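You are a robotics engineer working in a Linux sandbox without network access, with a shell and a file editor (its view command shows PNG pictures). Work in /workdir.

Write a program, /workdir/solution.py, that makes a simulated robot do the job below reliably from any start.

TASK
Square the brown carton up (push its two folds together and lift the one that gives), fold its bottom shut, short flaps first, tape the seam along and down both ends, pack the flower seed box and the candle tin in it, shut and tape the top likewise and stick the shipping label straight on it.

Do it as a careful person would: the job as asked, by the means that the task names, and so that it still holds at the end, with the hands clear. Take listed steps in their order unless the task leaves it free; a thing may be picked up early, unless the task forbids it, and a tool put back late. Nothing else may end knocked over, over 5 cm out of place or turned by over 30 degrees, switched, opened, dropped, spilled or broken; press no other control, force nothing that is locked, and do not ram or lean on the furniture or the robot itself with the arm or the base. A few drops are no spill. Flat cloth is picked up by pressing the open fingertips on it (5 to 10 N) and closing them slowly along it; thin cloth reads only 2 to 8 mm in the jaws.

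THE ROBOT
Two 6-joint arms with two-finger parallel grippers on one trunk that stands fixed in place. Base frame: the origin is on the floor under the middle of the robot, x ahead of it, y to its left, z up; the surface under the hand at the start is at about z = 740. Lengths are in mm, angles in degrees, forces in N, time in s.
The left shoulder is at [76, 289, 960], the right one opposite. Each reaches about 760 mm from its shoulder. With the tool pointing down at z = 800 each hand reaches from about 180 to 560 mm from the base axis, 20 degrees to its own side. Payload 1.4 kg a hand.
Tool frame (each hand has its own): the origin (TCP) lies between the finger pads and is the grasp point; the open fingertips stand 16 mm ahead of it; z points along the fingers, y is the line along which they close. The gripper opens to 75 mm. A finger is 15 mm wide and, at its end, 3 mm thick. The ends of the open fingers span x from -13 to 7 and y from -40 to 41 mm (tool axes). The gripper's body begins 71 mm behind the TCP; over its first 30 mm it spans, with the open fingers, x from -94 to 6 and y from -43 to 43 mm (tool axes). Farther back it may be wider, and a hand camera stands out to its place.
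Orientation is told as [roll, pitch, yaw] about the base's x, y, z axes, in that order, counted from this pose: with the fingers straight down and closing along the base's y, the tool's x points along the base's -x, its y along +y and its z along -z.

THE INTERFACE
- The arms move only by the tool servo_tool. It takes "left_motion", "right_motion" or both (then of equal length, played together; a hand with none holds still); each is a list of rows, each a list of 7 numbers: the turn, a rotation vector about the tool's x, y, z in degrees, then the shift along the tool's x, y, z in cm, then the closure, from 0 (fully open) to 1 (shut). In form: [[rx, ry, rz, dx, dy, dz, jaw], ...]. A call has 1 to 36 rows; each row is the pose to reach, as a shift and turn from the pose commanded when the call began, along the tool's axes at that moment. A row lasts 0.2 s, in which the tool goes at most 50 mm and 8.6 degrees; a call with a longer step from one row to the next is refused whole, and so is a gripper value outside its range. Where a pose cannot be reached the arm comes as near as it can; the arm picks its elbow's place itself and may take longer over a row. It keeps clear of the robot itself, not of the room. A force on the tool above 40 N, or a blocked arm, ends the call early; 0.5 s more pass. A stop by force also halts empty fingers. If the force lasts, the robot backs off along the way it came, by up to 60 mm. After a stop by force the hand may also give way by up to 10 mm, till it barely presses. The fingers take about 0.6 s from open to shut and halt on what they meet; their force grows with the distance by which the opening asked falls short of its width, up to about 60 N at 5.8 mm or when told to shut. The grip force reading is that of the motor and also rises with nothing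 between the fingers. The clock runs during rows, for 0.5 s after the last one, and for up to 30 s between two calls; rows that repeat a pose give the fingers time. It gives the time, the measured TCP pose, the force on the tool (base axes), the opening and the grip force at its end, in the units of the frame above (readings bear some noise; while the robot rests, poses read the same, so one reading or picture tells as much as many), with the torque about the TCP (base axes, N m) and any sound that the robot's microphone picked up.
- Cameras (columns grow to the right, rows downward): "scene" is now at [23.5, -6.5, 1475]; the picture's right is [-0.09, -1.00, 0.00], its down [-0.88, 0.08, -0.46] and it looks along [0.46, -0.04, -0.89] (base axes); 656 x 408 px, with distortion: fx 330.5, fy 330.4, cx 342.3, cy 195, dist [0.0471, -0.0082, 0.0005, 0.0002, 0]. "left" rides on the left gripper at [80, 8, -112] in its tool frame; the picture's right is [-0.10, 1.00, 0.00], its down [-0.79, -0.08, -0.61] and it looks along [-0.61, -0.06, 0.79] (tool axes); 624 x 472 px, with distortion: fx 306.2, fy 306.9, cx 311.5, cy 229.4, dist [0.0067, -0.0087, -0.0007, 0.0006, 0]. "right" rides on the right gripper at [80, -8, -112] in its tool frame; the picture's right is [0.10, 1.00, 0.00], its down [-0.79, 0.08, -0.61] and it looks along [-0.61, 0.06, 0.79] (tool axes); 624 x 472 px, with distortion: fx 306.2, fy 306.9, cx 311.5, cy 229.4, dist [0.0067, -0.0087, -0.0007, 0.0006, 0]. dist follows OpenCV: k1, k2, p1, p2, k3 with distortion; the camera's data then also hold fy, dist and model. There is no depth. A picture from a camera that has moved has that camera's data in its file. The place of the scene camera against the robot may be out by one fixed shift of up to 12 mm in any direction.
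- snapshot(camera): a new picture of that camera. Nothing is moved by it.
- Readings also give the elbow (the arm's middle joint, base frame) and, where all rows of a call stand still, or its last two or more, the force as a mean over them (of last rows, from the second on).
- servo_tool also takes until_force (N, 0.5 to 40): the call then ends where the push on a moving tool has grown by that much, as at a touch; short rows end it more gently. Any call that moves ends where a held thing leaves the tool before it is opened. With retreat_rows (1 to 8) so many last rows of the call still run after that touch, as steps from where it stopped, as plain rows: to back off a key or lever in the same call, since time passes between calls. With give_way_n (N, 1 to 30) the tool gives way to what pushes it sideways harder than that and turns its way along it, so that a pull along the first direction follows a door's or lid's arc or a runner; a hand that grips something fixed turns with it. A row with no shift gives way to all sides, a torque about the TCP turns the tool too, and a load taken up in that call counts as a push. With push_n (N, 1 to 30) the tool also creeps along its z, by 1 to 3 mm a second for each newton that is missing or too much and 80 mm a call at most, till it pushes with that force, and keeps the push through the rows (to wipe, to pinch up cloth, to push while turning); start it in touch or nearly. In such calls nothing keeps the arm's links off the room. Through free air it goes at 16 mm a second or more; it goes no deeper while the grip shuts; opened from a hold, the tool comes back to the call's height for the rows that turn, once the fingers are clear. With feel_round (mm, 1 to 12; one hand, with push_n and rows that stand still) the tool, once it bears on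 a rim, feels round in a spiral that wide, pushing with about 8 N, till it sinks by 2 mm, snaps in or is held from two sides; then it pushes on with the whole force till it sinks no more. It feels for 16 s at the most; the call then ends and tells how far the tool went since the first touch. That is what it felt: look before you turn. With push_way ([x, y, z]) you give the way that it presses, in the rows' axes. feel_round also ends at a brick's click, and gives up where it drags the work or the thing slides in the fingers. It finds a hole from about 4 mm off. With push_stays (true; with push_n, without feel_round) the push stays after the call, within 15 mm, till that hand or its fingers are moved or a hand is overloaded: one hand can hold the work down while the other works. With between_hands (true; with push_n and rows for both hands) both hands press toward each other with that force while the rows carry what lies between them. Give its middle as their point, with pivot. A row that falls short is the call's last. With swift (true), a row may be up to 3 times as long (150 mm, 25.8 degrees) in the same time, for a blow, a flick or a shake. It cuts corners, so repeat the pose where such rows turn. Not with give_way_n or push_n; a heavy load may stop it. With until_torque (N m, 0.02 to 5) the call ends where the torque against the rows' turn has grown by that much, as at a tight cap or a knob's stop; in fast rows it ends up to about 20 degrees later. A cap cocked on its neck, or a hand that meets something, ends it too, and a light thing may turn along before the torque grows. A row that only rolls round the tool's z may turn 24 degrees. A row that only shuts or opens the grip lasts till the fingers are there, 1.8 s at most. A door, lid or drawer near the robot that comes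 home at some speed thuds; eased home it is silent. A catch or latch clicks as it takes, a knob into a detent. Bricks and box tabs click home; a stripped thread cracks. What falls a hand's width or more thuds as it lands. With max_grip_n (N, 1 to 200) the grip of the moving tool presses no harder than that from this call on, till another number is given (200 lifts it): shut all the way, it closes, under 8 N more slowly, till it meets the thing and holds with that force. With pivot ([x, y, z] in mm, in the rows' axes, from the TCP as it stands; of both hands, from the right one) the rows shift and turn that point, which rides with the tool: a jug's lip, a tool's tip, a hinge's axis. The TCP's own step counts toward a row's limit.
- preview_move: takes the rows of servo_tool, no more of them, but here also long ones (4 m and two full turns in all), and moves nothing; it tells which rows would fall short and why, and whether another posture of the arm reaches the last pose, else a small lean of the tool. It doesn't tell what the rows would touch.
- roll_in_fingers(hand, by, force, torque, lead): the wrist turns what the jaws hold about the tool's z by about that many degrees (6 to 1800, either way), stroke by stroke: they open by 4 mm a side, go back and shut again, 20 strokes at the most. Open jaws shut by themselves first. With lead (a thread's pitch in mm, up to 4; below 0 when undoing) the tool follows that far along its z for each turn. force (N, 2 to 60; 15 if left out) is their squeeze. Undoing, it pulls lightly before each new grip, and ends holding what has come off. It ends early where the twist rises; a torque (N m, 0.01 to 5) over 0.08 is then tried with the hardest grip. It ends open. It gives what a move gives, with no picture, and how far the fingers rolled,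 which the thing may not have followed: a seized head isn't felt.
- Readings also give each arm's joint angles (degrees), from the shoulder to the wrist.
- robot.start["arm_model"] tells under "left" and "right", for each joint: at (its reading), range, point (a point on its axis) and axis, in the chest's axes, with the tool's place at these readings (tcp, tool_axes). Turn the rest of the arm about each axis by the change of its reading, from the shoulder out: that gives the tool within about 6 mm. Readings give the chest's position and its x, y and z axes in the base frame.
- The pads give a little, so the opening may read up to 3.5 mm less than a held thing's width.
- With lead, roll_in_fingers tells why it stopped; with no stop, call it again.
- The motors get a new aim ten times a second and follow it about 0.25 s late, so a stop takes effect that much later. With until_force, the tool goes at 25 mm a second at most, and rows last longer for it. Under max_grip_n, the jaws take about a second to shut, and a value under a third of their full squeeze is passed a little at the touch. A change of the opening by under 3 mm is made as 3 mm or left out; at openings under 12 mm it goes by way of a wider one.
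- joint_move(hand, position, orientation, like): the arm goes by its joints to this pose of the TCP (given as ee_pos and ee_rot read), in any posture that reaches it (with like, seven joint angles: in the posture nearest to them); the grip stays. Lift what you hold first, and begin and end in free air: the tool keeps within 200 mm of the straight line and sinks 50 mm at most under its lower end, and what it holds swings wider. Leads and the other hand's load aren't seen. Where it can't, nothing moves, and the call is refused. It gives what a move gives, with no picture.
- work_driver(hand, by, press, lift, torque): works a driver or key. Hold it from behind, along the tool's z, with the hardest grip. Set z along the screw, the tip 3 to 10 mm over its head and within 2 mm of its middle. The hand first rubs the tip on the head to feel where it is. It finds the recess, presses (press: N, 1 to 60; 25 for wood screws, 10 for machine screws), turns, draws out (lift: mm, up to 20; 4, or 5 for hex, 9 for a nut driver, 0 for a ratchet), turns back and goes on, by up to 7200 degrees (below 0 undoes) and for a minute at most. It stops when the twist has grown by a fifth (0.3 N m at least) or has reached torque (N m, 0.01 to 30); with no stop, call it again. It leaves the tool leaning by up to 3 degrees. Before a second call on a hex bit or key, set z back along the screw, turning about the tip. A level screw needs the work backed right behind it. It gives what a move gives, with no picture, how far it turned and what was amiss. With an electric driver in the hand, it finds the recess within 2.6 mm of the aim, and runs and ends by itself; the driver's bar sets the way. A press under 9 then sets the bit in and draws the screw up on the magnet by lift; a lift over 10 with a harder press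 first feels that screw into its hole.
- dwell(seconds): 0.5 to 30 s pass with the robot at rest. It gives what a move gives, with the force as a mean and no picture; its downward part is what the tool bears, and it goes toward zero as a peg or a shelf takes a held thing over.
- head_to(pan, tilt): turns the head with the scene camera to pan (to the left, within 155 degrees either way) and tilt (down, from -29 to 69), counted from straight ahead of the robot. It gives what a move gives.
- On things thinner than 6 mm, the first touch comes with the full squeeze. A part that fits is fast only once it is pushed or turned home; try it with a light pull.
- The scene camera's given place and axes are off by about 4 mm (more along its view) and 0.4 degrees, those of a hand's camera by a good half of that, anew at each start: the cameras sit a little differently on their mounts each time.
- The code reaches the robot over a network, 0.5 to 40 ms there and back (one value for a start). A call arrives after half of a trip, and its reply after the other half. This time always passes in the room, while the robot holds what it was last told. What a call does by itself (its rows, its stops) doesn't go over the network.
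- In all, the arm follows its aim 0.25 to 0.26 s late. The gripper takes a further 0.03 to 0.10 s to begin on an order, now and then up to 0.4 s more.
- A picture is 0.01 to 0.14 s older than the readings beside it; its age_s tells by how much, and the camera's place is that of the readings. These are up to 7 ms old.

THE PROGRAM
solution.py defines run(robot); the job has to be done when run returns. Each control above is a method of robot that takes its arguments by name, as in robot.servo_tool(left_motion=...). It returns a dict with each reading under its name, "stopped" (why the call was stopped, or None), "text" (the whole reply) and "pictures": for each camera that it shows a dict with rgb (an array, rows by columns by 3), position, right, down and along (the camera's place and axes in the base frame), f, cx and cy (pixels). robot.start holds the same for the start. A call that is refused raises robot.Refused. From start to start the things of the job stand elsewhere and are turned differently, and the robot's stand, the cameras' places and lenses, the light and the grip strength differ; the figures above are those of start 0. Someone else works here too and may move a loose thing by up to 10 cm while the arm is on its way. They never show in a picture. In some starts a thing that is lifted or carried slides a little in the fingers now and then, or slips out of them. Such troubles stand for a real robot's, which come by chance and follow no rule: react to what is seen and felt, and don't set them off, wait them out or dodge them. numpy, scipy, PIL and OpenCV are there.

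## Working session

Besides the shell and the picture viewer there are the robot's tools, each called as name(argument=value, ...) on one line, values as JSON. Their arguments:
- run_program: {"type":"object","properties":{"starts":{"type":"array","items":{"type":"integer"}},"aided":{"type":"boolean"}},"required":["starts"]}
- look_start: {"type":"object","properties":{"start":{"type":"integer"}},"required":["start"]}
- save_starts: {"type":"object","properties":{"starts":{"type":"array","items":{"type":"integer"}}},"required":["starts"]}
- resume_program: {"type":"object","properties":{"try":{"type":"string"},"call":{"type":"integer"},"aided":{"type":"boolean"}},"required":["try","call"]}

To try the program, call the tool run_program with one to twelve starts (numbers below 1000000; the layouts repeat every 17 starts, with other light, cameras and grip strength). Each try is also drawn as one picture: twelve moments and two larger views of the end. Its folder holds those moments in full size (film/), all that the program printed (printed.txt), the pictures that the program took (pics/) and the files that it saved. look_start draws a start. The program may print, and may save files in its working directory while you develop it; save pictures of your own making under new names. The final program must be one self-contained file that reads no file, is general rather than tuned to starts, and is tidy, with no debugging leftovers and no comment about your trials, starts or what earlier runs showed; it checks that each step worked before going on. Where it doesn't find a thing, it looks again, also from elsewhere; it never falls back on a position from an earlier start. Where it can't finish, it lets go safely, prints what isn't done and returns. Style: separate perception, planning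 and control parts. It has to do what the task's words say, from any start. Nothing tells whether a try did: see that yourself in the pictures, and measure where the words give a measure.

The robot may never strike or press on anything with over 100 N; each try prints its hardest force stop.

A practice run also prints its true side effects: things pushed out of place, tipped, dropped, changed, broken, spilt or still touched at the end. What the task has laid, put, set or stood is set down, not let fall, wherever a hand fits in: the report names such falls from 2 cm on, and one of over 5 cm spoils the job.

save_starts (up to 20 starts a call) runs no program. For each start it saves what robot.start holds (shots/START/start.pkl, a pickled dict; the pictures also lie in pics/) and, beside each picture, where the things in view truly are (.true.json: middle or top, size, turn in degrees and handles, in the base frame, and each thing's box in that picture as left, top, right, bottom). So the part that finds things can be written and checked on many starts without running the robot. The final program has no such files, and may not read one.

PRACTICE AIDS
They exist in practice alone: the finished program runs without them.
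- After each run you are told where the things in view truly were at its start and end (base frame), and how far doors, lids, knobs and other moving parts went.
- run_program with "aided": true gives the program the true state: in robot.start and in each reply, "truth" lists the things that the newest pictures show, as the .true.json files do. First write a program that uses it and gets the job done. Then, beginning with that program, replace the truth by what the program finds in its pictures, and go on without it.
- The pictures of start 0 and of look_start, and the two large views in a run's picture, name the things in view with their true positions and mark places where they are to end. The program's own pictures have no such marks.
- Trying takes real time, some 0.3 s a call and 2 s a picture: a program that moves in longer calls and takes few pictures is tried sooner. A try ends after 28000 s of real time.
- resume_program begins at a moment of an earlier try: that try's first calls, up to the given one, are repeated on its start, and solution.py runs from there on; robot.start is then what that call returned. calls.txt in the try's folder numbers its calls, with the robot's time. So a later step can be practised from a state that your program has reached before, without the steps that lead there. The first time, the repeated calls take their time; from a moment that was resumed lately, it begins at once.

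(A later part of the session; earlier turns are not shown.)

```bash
                if troubles > 4:
                    break
        return False


def run(robot):
    job = Job(robot)
    steps = job.steps()
    for i, (_, step) in enumerate(steps):
        if not job.attempt(step):
            print('not done:', '; '.join(name for name, _ in steps[i:]))
            return
    print('done')
E
sed -i '/level = reach_in(spin(yaw_of/d' e_job.py
python3 - <<'E'
s=open('/workdir/src/b_perception.py').read()
s=s.replace("""        for hand in HANDS:
            own = [view for view in views if view.name == hand]""","""        self.batches, self.tips = [list(batch) for batch in self.batches], dict(self.tips)
        for hand in HANDS:
            own = [view for view in views if view.name == hand]""")
open('/workdir/src/b_perception.py','w').write(s)
E
cat > ../dev/wrap.py <<'E'


# ---- dev wrapper
import pickle, os, time, traceback
np.set_printoptions(precision=1, suppress=True, linewidth=200)
LOG = open('log.txt', 'w')
def log(*a):
    print(f'{CLOCK[0]} {CLOCK[1]:.0f}s', *a, file=LOG, flush=True)
CLOCK = [0, 0.0]
TRUTH = {}
class Proxy:
    def __init__(s, robot): s._r = robot; s.start = robot.start; s.Refused = robot.Refused
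    def __getattr__(s, n):
        f = getattr(s._r, n)
        def call(**k):
            r = f(**k); CLOCK[0] += 1
            if 'time_s' in r: CLOCK[1] = r['time_s']
            if n == 'preview_move' and 'fall short' in r['text']: log('SHORT', r['text'][:170])
            if r.get('stopped'): log('STOP', r['stopped'][:150])
            if r.get('heard') and r['heard'] not in ('rip', 'snap'): log('HEARD', r['heard'])
            if n == 'snapshot':
                TRUTH.update({t['name']: t for t in r.get('truth') or []}); s.last = r
                if k['camera'] == 'scene' and r.get('truth'): log('   pic', brief(r['truth']))
            if n == 'servo_tool': s.forces = {h: np.array(r[h + '_force']) for h in HANDS}
            return r
        return call
def brief(truth):
    out = {}
    for t in truth:
        n = t['name']
        if 'now' in t:
            k = ''.join(x[0] for x in n.split()[2:4]).upper().replace('W', 'w'); v = t['now']
            if k == 'Bw': v = 180 - v
            if k[1] == 'w': k = 'w'
            if abs(v) > 1.5: out[k] = f'{k}={v:.0f}'
        elif n == 'brown carton': out['~'] = f"c{[int(x) for x in t['centre']]} y{t['yaw']:.0f} t{t['tilt']}"
    return ' '.join(out[k] for k in sorted(out))
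def true_of(name):
    t = TRUTH.get(name)
    return vec(*t['centre'][:2], t['yaw']) if t else None
def traced(cls, name, show):
    f = getattr(cls, name)
    def g(self, *a, **k):
        r = f(self, *a, **k); m = show(self, r, *a, **k)
        if m is not None: log(name, *m)
        return r
    setattr(cls, name, g)
traced(Job, 'find', lambda j, r, name, *a, **k: (name, place_of(r.frame), np.round(r.extra), f'q{r.quality:.2f}', *(['true', true_of(name)] if name in TRUTH else [])))
traced(Job, 'approach', lambda j, r, hand, name, *a: (hand, name, place_of(r)))
traced(Job, 'observe', lambda j, r, *a: (r,) if len(a) > 1 else None)
traced(Rig, 'grip', lambda g, r, hand, f: (hand, r))
traced(Rig, 'insist', lambda g, r, *a, **k: (round(r), *[g.arm[h].push.round() for h in a]) if r > 5 else None)
traced(Calibration, 'add', lambda c, r, *a: (place_of(r[0]), round(r[1], 2), 'L', c.x[:6], c.x[6:9], round(c.x[12], 1), 'R', c.x[13:19], c.x[19:22], round(c.x[25], 1)))
traced(Job, 'plan_places', lambda j, r: ([place_of(getattr(j.places, k)).round().astype(int).tolist() for k in ('flat', 'bottom_across', 'bottom_along', 'top_across', 'top_along')],))
traced(Job, 'best_grip', lambda j, r, hand, item, *a: (hand, item.name, round(r[1], 1)))
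traced(Taping, 'roll', lambda t, r, x, z, *a, **k: (round(x), z, (t.roller() - [0, 0, t.top]).round(), ''.join(w[0] for w in r)))
_refine, _tape_share = refine, tape_share
def tape_share(*a):
    r = _tape_share(*a); log('tape share', round(r, 2)); return r
def refine(*a, **k):
    r = _refine(*a, **k)
    import sys
    if sys._getframe(1).f_code.co_name in ('confirm', 'approach'): log('  refit', f'q{r.quality:.2f} d{apart(r.frame, a[2]):.0f}')
    return r
if VERBOSE:
    traced(Rig, 'play', lambda g, r, paths, *a, **k: [f"{h[0]}{g.arm[h].pose[:3, 3].round()} lag{g.arm[h].lag.round()} F{g.robot.forces[h].round()}" for h in paths])
_print = print
def print(*a, **k):
    if 'file' not in k: log('!!', *a)
    _print(*a, **k)
class Pick(pickle.Pickler):
    def persistent_id(s, o):
        if isinstance(o, Proxy): return 'robot'
        if callable(o) and getattr(o, '__name__', '') in globals() and not isinstance(o, type): return o.__name__
        if isinstance(o, type) and globals().get(o.__name__) is o: return o.__name__
        if isinstance(o, View): return 'None'
def run(robot):
    robot = Proxy(robot); first = 0
    if robot.start['time_s'] > 0.5:
        class Un(pickle.Unpickler):
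            def persistent_load(s, n): return robot if n == 'robot' else None if n == 'None' else globals()[n]
        first, CLOCK[:], job = Un(open(RESUME, 'rb')).load()
        fresh = make_items()
        for a, b in zip(job.items, fresh): a.way, a.lean, a.force = b.way, b.lean, b.force
        if first <= 6: job.rig.calibration.batches = []; job.rig.calibration.tips = {}
        if 'fixup' in globals(): fixup(job)
    else:
        job = Job(robot)
    steps = job.steps()
    for i, (name, step) in list(enumerate(steps))[first:LAST]:
        Pick(open(f'state{i}.pkl', 'wb')).dump((i, CLOCK, job))
        log('== step', i, name); _print(f'[{i}:{CLOCK[0]}]', end=' ')
        try:
            if not job.attempt(step):
                print('not done:', name); return
        except Exception:
            print(traceback.format_exc()[-700:]); return
    Pick(open(f'state{i + 1}.pkl', 'wb')).dump((i + 1, CLOCK, job))
    print('end', CLOCK)
E
cat > ../dev/mk.sh <<'E'
#!/bin/bash
# mk.sh last verbose [resume pkl] [extra.py] | mk.sh final
cd /workdir
if [ "$1" = final ]; then cat src/[a-e]_*.py > solution.py; else
(cat src/[a-e]_*.py; echo "LAST, VERBOSE, RESUME = $1, ${2:-0}, '/workdir/runs/$3'"; cat dev/wrap.py $4) > solution.py; fi
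python3 -m py_compile solution.py; python3 -m pyflakes solution.py 2>/dev/null | head
E
chmod +x ../dev/mk.sh; ../dev/mk.sh 7; head -5 ../runs/060_start15/calls.txt; wc -l ../solution.py
```

```text
1 1.3 s head_to
2 3.6 s servo_tool
3 4.3 s servo_tool
4 5.1 s servo_tool
5 6.4 s servo_tool
2179 ../solution.py
```

```bash
cd /workdir && wc src/* dev/mk.sh dev/wrap.py dev/off.py solution.py && cat dev/mk.sh && cat dev/wrap.py && cat dev/off.py
```

```text
   244   1154   8207 src/a_geometry.py
   477   3096  23995 src/b_perception.py
   406   2858  20107 src/c_planning.py
   217   1040  10046 src/d_control.py
   735   3875  35624 src/e_job.py
     6     52    357 dev/mk.sh
    99    612   5015 dev/wrap.py
    18     66   1279 dev/off.py
  2179  12642 103041 solution.py
  4381  25395 207671 total
#!/bin/bash
# mk.sh last verbose [resume pkl] [extra.py] | mk.sh final
cd /workdir
if [ "$1" = final ]; then cat src/[a-e]_*.py > solution.py; else
(cat src/[a-e]_*.py; echo "LAST, VERBOSE, RESUME = $1, ${2:-0}, '/workdir/runs/$3'"; cat dev/wrap.py $4) > solution.py; fi
python3 -m py_compile solution.py; python3 -m pyflakes solution.py 2>/dev/null | head


# ---- dev wrapper
import pickle, os, time, traceback
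np.set_printoptions(precision=1, suppress=True, linewidth=200)
LOG = open('log.txt', 'w')
def log(*a):
    print(f'{CLOCK[0]} {CLOCK[1]:.0f}s', *a, file=LOG, flush=True)
CLOCK = [0, 0.0]
TRUTH = {}
class Proxy:
    def __init__(s, robot): s._r = robot; s.start = robot.start; s.Refused = robot.Refused
    def __getattr__(s, n):
        f = getattr(s._r, n)
        def call(**k):
            r = f(**k); CLOCK[0] += 1
            if 'time_s' in r: CLOCK[1] = r['time_s']
            if n == 'preview_move' and 'fall short' in r['text']: log('SHORT', r['text'][:170])
            if r.get('stopped'): log('STOP', r['stopped'][:150])
            if r.get('heard') and r['heard'] not in ('rip', 'snap'): log('HEARD', r['heard'])
            if n == 'snapshot':
                TRUTH.update({t['name']: t for t in r.get('truth') or []}); s.last = r
                if k['camera'] == 'scene' and r.get('truth'): log('   pic', brief(r['truth']))
            if n == 'servo_tool': s.forces = {h: np.array(r[h + '_force']) for h in HANDS}
            return r
        return call
def brief(truth):
    out = {}
    for t in truth:
        n = t['name']
        if 'now' in t:
            k = ''.join(x[0] for x in n.split()[2:4]).upper().replace('W', 'w'); v = t['now']
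            if k == 'Bw': v = 180 - v
            if k[1] == 'w': k = 'w'
            if abs(v) > 1.5: out[k] = f'{k}={v:.0f}'
        elif n == 'brown carton': out['~'] = f"c{[int(x) for x in t['centre']]} y{t['yaw']:.0f} t{t['tilt']}"
    return ' '.join(out[k] for k in sorted(out))
def true_of(name):
    t = TRUTH.get(name)
    return vec(*t['centre'][:2], t['yaw']) if t else None
def traced(cls, name, show):
    f = getattr(cls, name)
    def g(self, *a, **k):
        r = f(self, *a, **k); m = show(self, r, *a, **k)
        if m is not None: log(name, *m)
        return r
    setattr(cls, name, g)
traced(Job, 'find', lambda j, r, name, *a, **k: (name, place_of(r.frame), np.round(r.extra), f'q{r.quality:.2f}', *(['true', true_of(name)] if name in TRUTH else [])))
traced(Job, 'approach', lambda j, r, hand, name, *a: (hand, name, place_of(r)))
traced(Job, 'observe', lambda j, r, *a: (r,) if len(a) > 1 else None)
traced(Rig, 'grip', lambda g, r, hand, f: (hand, r))
traced(Rig, 'insist', lambda g, r, *a, **k: (round(r), *[g.arm[h].push.round() for h in a]) if r > 5 else None)
traced(Calibration, 'add', lambda c, r, *a: (place_of(r[0]), round(r[1], 2), 'L', c.x[:6], c.x[6:9], round(c.x[12], 1), 'R', c.x[13:19], c.x[19:22], round(c.x[25], 1)))
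traced(Job, 'plan_places', lambda j, r: ([place_of(getattr(j.places, k)).round().astype(int).tolist() for k in ('flat', 'bottom_across', 'bottom_along', 'top_across', 'top_along')],))
traced(Job, 'best_grip', lambda j, r, hand, item, *a: (hand, item.name, round(r[1], 1)))
traced(Taping, 'roll', lambda t, r, x, z, *a, **k: (round(x), z, (t.roller() - [0, 0, t.top]).round(), ''.join(w[0] for w in r)))
_refine, _tape_share = refine, tape_share
def tape_share(*a):
    r = _tape_share(*a); log('tape share', round(r, 2)); return r
def refine(*a, **k):
    r = _refine(*a, **k)
    import sys
    if sys._getframe(1).f_code.co_name in ('confirm', 'approach'): log('  refit', f'q{r.quality:.2f} d{apart(r.frame, a[2]):.0f}')
    return r
if VERBOSE:
    traced(Rig, 'play', lambda g, r, paths, *a, **k: [f"{h[0]}{g.arm[h].pose[:3, 3].round()} lag{g.arm[h].lag.round()} F{g.robot.forces[h].round()}" for h in paths])
_print = print
def print(*a, **k):
    if 'file' not in k: log('!!', *a)
    _print(*a, **k)
class Pick(pickle.Pickler):
    def persistent_id(s, o):
        if isinstance(o, Proxy): return 'robot'
        if callable(o) and getattr(o, '__name__', '') in globals() and not isinstance(o, type): return o.__name__
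        if isinstance(o, type) and globals().get(o.__name__) is o: return o.__name__
        if isinstance(o, View): return 'None'
def run(robot):
    robot = Proxy(robot); first = 0
    if robot.start['time_s'] > 0.5:
        class Un(pickle.Unpickler):
            def persistent_load(s, n): return robot if n == 'robot' else None if n == 'None' else globals()[n]
        first, CLOCK[:], job = Un(open(RESUME, 'rb')).load()
        fresh = make_items()
        for a, b in zip(job.items, fresh): a.way, a.lean, a.force = b.way, b.lean, b.force
        if first <= 6: job.rig.calibration.batches = []; job.rig.calibration.tips = {}
        if 'fixup' in globals(): fixup(job)
    else:
        job = Job(robot)
    steps = job.steps()
    for i, (name, step) in list(enumerate(steps))[first:LAST]:
        Pick(open(f'state{i}.pkl', 'wb')).dump((i, CLOCK, job))
        log('== step', i, name); _print(f'[{i}:{CLOCK[0]}]', end=' ')
        try:
            if not job.attempt(step):
                print('not done:', name); return
        except Exception:
            print(traceback.format_exc()[-700:]); return
    Pick(open(f'state{i + 1}.pkl', 'wb')).dump((i + 1, CLOCK, job))
    print('end', CLOCK)
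import pickle, json, glob, sys, os, time
for f in sorted(glob.glob('/workdir/src/[a-e]_*.py')): exec(compile(open(f).read(), f, 'exec'))
exec(open('/workdir/dev/model.py').read())
np.set_printoptions(precision=1,suppress=True,linewidth=170)
M={h:ArmModel(MODEL[h],vec(0.1,0,960.1)) for h in HANDS}
_b=open('/workdir/dev/base.py').read(); exec(_b[_b.index('def loadpic'):])
def draw(v,items,zoom=1,box=None):
    im=cv2.resize(v.rgb,None,fx=zoom,fy=zoom,interpolation=cv2.INTER_CUBIC)
    for layers,frame in items:
        for kind,solids in layers.items():
            m=np.zeros(im.shape[:2],np.uint8)
            for s in solids: cv2.fillConvexPoly(m,cv2.convexHull((((v.project(apply(frame,s))+.5)*zoom-.5)*16).astype(np.int32)),1,shift=4)
            im[(m-cv2.erode(m,np.ones((3,3),np.uint8),borderValue=1))>0]=dict(card=(255,0,0),thing=(0,0,255),green=(255,255,0)).get(kind,(255,0,255))
    if box is not None: im=im[int(box[1]*zoom):int(box[3]*zoom),int(box[0]*zoom):int(box[2]*zoom)]
    return im.copy()
def crop(v,layers,frame,size=330,pad=12):
    p=v.project(apply(frame,np.vstack([s for ss in layers.values() for s in ss]))); c=(p.min(0)+p.max(0))/2; r=np.ptp(p,axis=0).max()/2+pad
    lo=np.maximum(c-r,0); return draw(v,[(layers,frame)],size/2/r,(*lo,*(lo+2*r)))
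```

```bash
cd /workdir && cat src/a_geometry.py
```

```text
"""Makes up a flat carton, packs it, tapes it shut and labels it, with two arms.

The parts: geometry, perception, planning, control, and the job itself. Lengths are in mm, angles in
degrees, forces in N. A frame or pose is a 4 x 4 matrix in the robot's base frame.
"""
import copy
import math
from functools import cached_property
from itertools import product

import cv2
import numpy as np
from scipy import ndimage
from scipy.optimize import least_squares, minimize
from scipy.spatial.transform import Rotation

# ======================================================================================== geometry

TABLE = 740.0
HANDS = ('left', 'right')
SIDE = dict(left=1, right=-1)
OTHER = dict(left='right', right='left')
OPENING = 75.0
X, Y, Z = np.eye(3)
BASE = np.eye(4)


class Trouble(Exception):
    """A step did not go as it should."""


def vec(*a):
    return np.array(a, float)


def unit(v):
    v = np.asarray(v, float)
    return v / np.linalg.norm(v)


def sincos(a):
    return math.sin(math.radians(a)), math.cos(math.radians(a))


def wrap(a, period=360):
    return (a + period / 2) % period - period / 2


def rotv(v):
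    """Rotation matrix of a rotation vector."""
    return cv2.Rodrigues(np.radians(np.asarray(v, float)))[0]


def logr(R):
    """Rotation vector of a rotation matrix."""
    return np.degrees(Rotation.from_matrix(R).as_rotvec())


def rx(a):
    return rotv([a, 0, 0])


def ry(a):
    return rotv([0, a, 0])


def rz(a):
    return rotv([0, 0, a])


def pose(p, R):
    T = np.eye(4)
    T[:3, :3] = R
    T[:3, 3] = p
    return T


def inv(T):
    return pose(-T[:3, :3].T @ T[:3, 3], T[:3, :3].T)


def apply(T, points):
    return np.asarray(points, float) @ T[:3, :3].T + T[:3, 3]


def shift(x, y, z):
    return pose([x, y, z], np.eye(3))


def spin(yaw):
    return pose([0, 0, 0], rz(yaw))


def on_table(x, y, yaw):
    return pose([x, y, TABLE], rz(yaw))


def yaw_of(T):
    return math.degrees(math.atan2(T[1, 0], T[0, 0]))


def place_of(T):
    return vec(T[0, 3], T[1, 3], yaw_of(T))


def facing(T, yaw, period=180):
    """The frame of a symmetric thing, turned so that it heads as nearly as it can along yaw."""
    return T @ spin(wrap(yaw_of(T) - yaw, period) + yaw - yaw_of(T))


def apart(A, B, reach=100.0):
    """How far two frames differ, a turn counted by what it does at that reach."""
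    return np.linalg.norm(A[:3, 3] - B[:3, 3]) + reach * np.linalg.norm(A[:3, :3] - B[:3, :3]) / math.sqrt(2)


def nudge(T, six):
    return T @ pose(six[:3], rotv(six[3:]))


def from_rpy(r):
    return rz(r[2]) @ ry(r[1]) @ rx(r[0]) @ np.diag([-1.0, 1.0, -1.0])


def to_rpy(R):
    return Rotation.from_matrix(R @ np.diag([-1.0, 1.0, -1.0])).as_euler('xyz', degrees=True)


def aim(z, x_hint):
    """Tool axes with the fingers along z and the camera's side toward x_hint."""
    z = unit(z)
    x = unit(np.asarray(x_hint, float) - z * np.dot(x_hint, z))
    return np.column_stack([x, np.cross(z, x), z])


def blend(A, B, s):
    R = A[:3, :3] @ rotv(s * logr(A[:3, :3].T @ B[:3, :3]))
    return pose(A[:3, 3] + s * (B[:3, 3] - A[:3, 3]), R)


def line(A, B, step=40.0, turn=7.0, rows=0):
    """Poses from A (left out) to B, one for each row."""
    n = max(1, rows, math.ceil(np.linalg.norm(B[:3, 3] - A[:3, 3]) / step),
            math.ceil(np.linalg.norm(logr(A[:3, :3].T @ B[:3, :3])) / turn))
    return [blend(A, B, (i + 1) / n) for i in range(n)]


def corners(low, high):
    return np.array(list(product(*zip(low, high))), float)


def cylinder(x, y, radius, low, high):
    a = np.radians(np.arange(0, 360, 15))
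    return np.vstack([np.c_[x + radius * np.cos(a), y + radius * np.sin(a), np.full(24, z)] for z in (low, high)])


class ArmModel:
    """Forward and closed-form inverse kinematics of one arm, in the base frame."""
    USED = [0, 1, 3, 4, 5, 6]
    HOME = vec(0, 0, 90, 0, 90, 0)

    def __init__(self, model, chest):
        at = np.array(model['at'], float)[self.USED]
        self.lo, self.hi = np.array(model['range'], float)[self.USED].T
        T = np.eye(4)
        points, axes = [], []
        for i, d in zip(self.USED, self.HOME - at):
            p, a = np.array(model['point'][i]) + chest, unit(model['axis'][i])
            points.append(T[:3, :3] @ p + T[:3, 3])
            axes.append(np.round(T[:3, :3] @ a))
            T = T @ pose(p - rotv(a * d) @ p, rotv(a * d))
        tcp = T[:3, :3] @ (np.array(model['tcp']) + chest) + T[:3, 3]
        self.sign = vec(axes[0][2], 1, 1, 1, axes[4][2], axes[5][0])
        self.foot = vec(points[0][0], points[0][1], points[1][2])
        self.shoulder = points[1][0] - points[0][0]
        self.upper = points[2][2] - points[1][2]
        fore = points[3] - points[2]
        self.fore, self.crank = math.hypot(fore[0], fore[2]), math.atan2(fore[2], fore[0])
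        self.link = points[4][0] - points[3][0]
        self.tip = vec(points[5][2] - tcp[2], 0, tcp[0] - points[4][0])

    def chain(self, q):
        """Tool poses and the shoulder, elbow, wrist and hand joints for joint angles (..., 6)."""
        a1, a2, a3, a4, a5, a6 = np.moveaxis(np.radians(np.asarray(q, float) - self.HOME) * self.sign, -1, 0)
        zero = np.zeros_like(a1)
        out = np.stack([np.cos(a1), np.sin(a1), zero], -1)
        side = np.stack([-np.sin(a1), np.cos(a1), zero], -1)

        def dip(a):
            return out * np.cos(a)[..., None] - vec(0, 0, 1) * np.sin(a)[..., None]

        shoulder = self.foot + self.shoulder * out
        elbow = shoulder + self.upper * dip(a2 - math.pi / 2)
        wrist = elbow + self.fore * dip(a2 + a3 - self.crank)
        ahead, under = dip(a2 + a3 + a4), dip(a2 + a3 + a4 + math.pi / 2)
        hand = wrist + self.link * ahead
        z = ahead * np.cos(a5)[..., None] + side * np.sin(a5)[..., None]
        x = under * np.cos(a6)[..., None] + np.cross(z, under) * np.sin(a6)[..., None]
        T = np.zeros(np.shape(a1) + (4, 4))
        T[..., :3, :] = np.stack([x, np.cross(z, x), z, hand + self.tip[0] * x + self.tip[2] * z], -1)
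        T[..., 3, 3] = 1
        return T, np.stack([shoulder, elbow, wrist, hand], -2)

    def fk(self, q):
        return self.chain(q)[0]

    def ik(self, T):
        """Joint angles for tool poses (..., 4, 4); an arm too short shows as an elbow angle below range."""
        T = np.asarray(T, float)
        x, z = T[..., :3, 0], T[..., :3, 2]
        hand = T[..., :3, 3] - self.tip[0] * x - self.tip[2] * z - self.foot
        a1 = np.arctan2(hand[..., 1], hand[..., 0])
        c, s = np.cos(a1), np.sin(a1)
        a5 = np.arcsin(np.clip(z[..., 1] * c - z[..., 0] * s, -1, 1))
        pitch = np.arctan2(-z[..., 2], z[..., 0] * c + z[..., 1] * s)
        r = np.hypot(hand[..., 0], hand[..., 1]) - self.shoulder - self.link * np.cos(pitch)
        h = hand[..., 2] + self.link * np.sin(pitch)
        cos = (r * r + h * h - self.upper ** 2 - self.fore ** 2) / (2 * self.upper * self.fore)
        bend = np.arccos(np.clip(cos, -1, 1)) - np.maximum(cos - 1, 0)
        a2 = np.arctan2(r, h) - np.arctan2(self.fore * np.sin(bend), self.upper + self.fore * np.cos(bend))
        a3 = bend - math.pi / 2 + self.crank
        under = np.stack([-np.sin(pitch) * c, -np.sin(pitch) * s, -np.cos(pitch)], -1)
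        a6 = np.arctan2((x * np.cross(z, under)).sum(-1), (x * under).sum(-1))
        return np.degrees(np.stack([a1, a2, a3, pitch - a2 - a3, a5, a6], -1)) * self.sign + self.HOME

    def jacobian(self, q, at=(0, 0, 0)):
        """Millimetres that a point of the tool goes for each degree of each joint (6, 3)."""
        T = self.fk(q + np.vstack([np.zeros(6), 0.01 * np.eye(6)]))
        p = T[:, :3, 3] + T[:, :3, :3] @ np.asarray(at, float)
        return 100 * (p[1:] - p[0])

    def torques(self, q, force, at=(0, 0, 0)):
        """Joint torques (N m) that make a point of the tool push with this force."""
        return self.jacobian(q, at) @ np.asarray(force, float) / (1000 * math.radians(1))

    def margin(self, q):
        return np.minimum(q - self.lo, self.hi - q).min(-1)

    def longer(self, extra):
        """The same arm with a longer tool."""
        other = copy.copy(self)
        other.tip = self.tip + extra * Z
        return other
```

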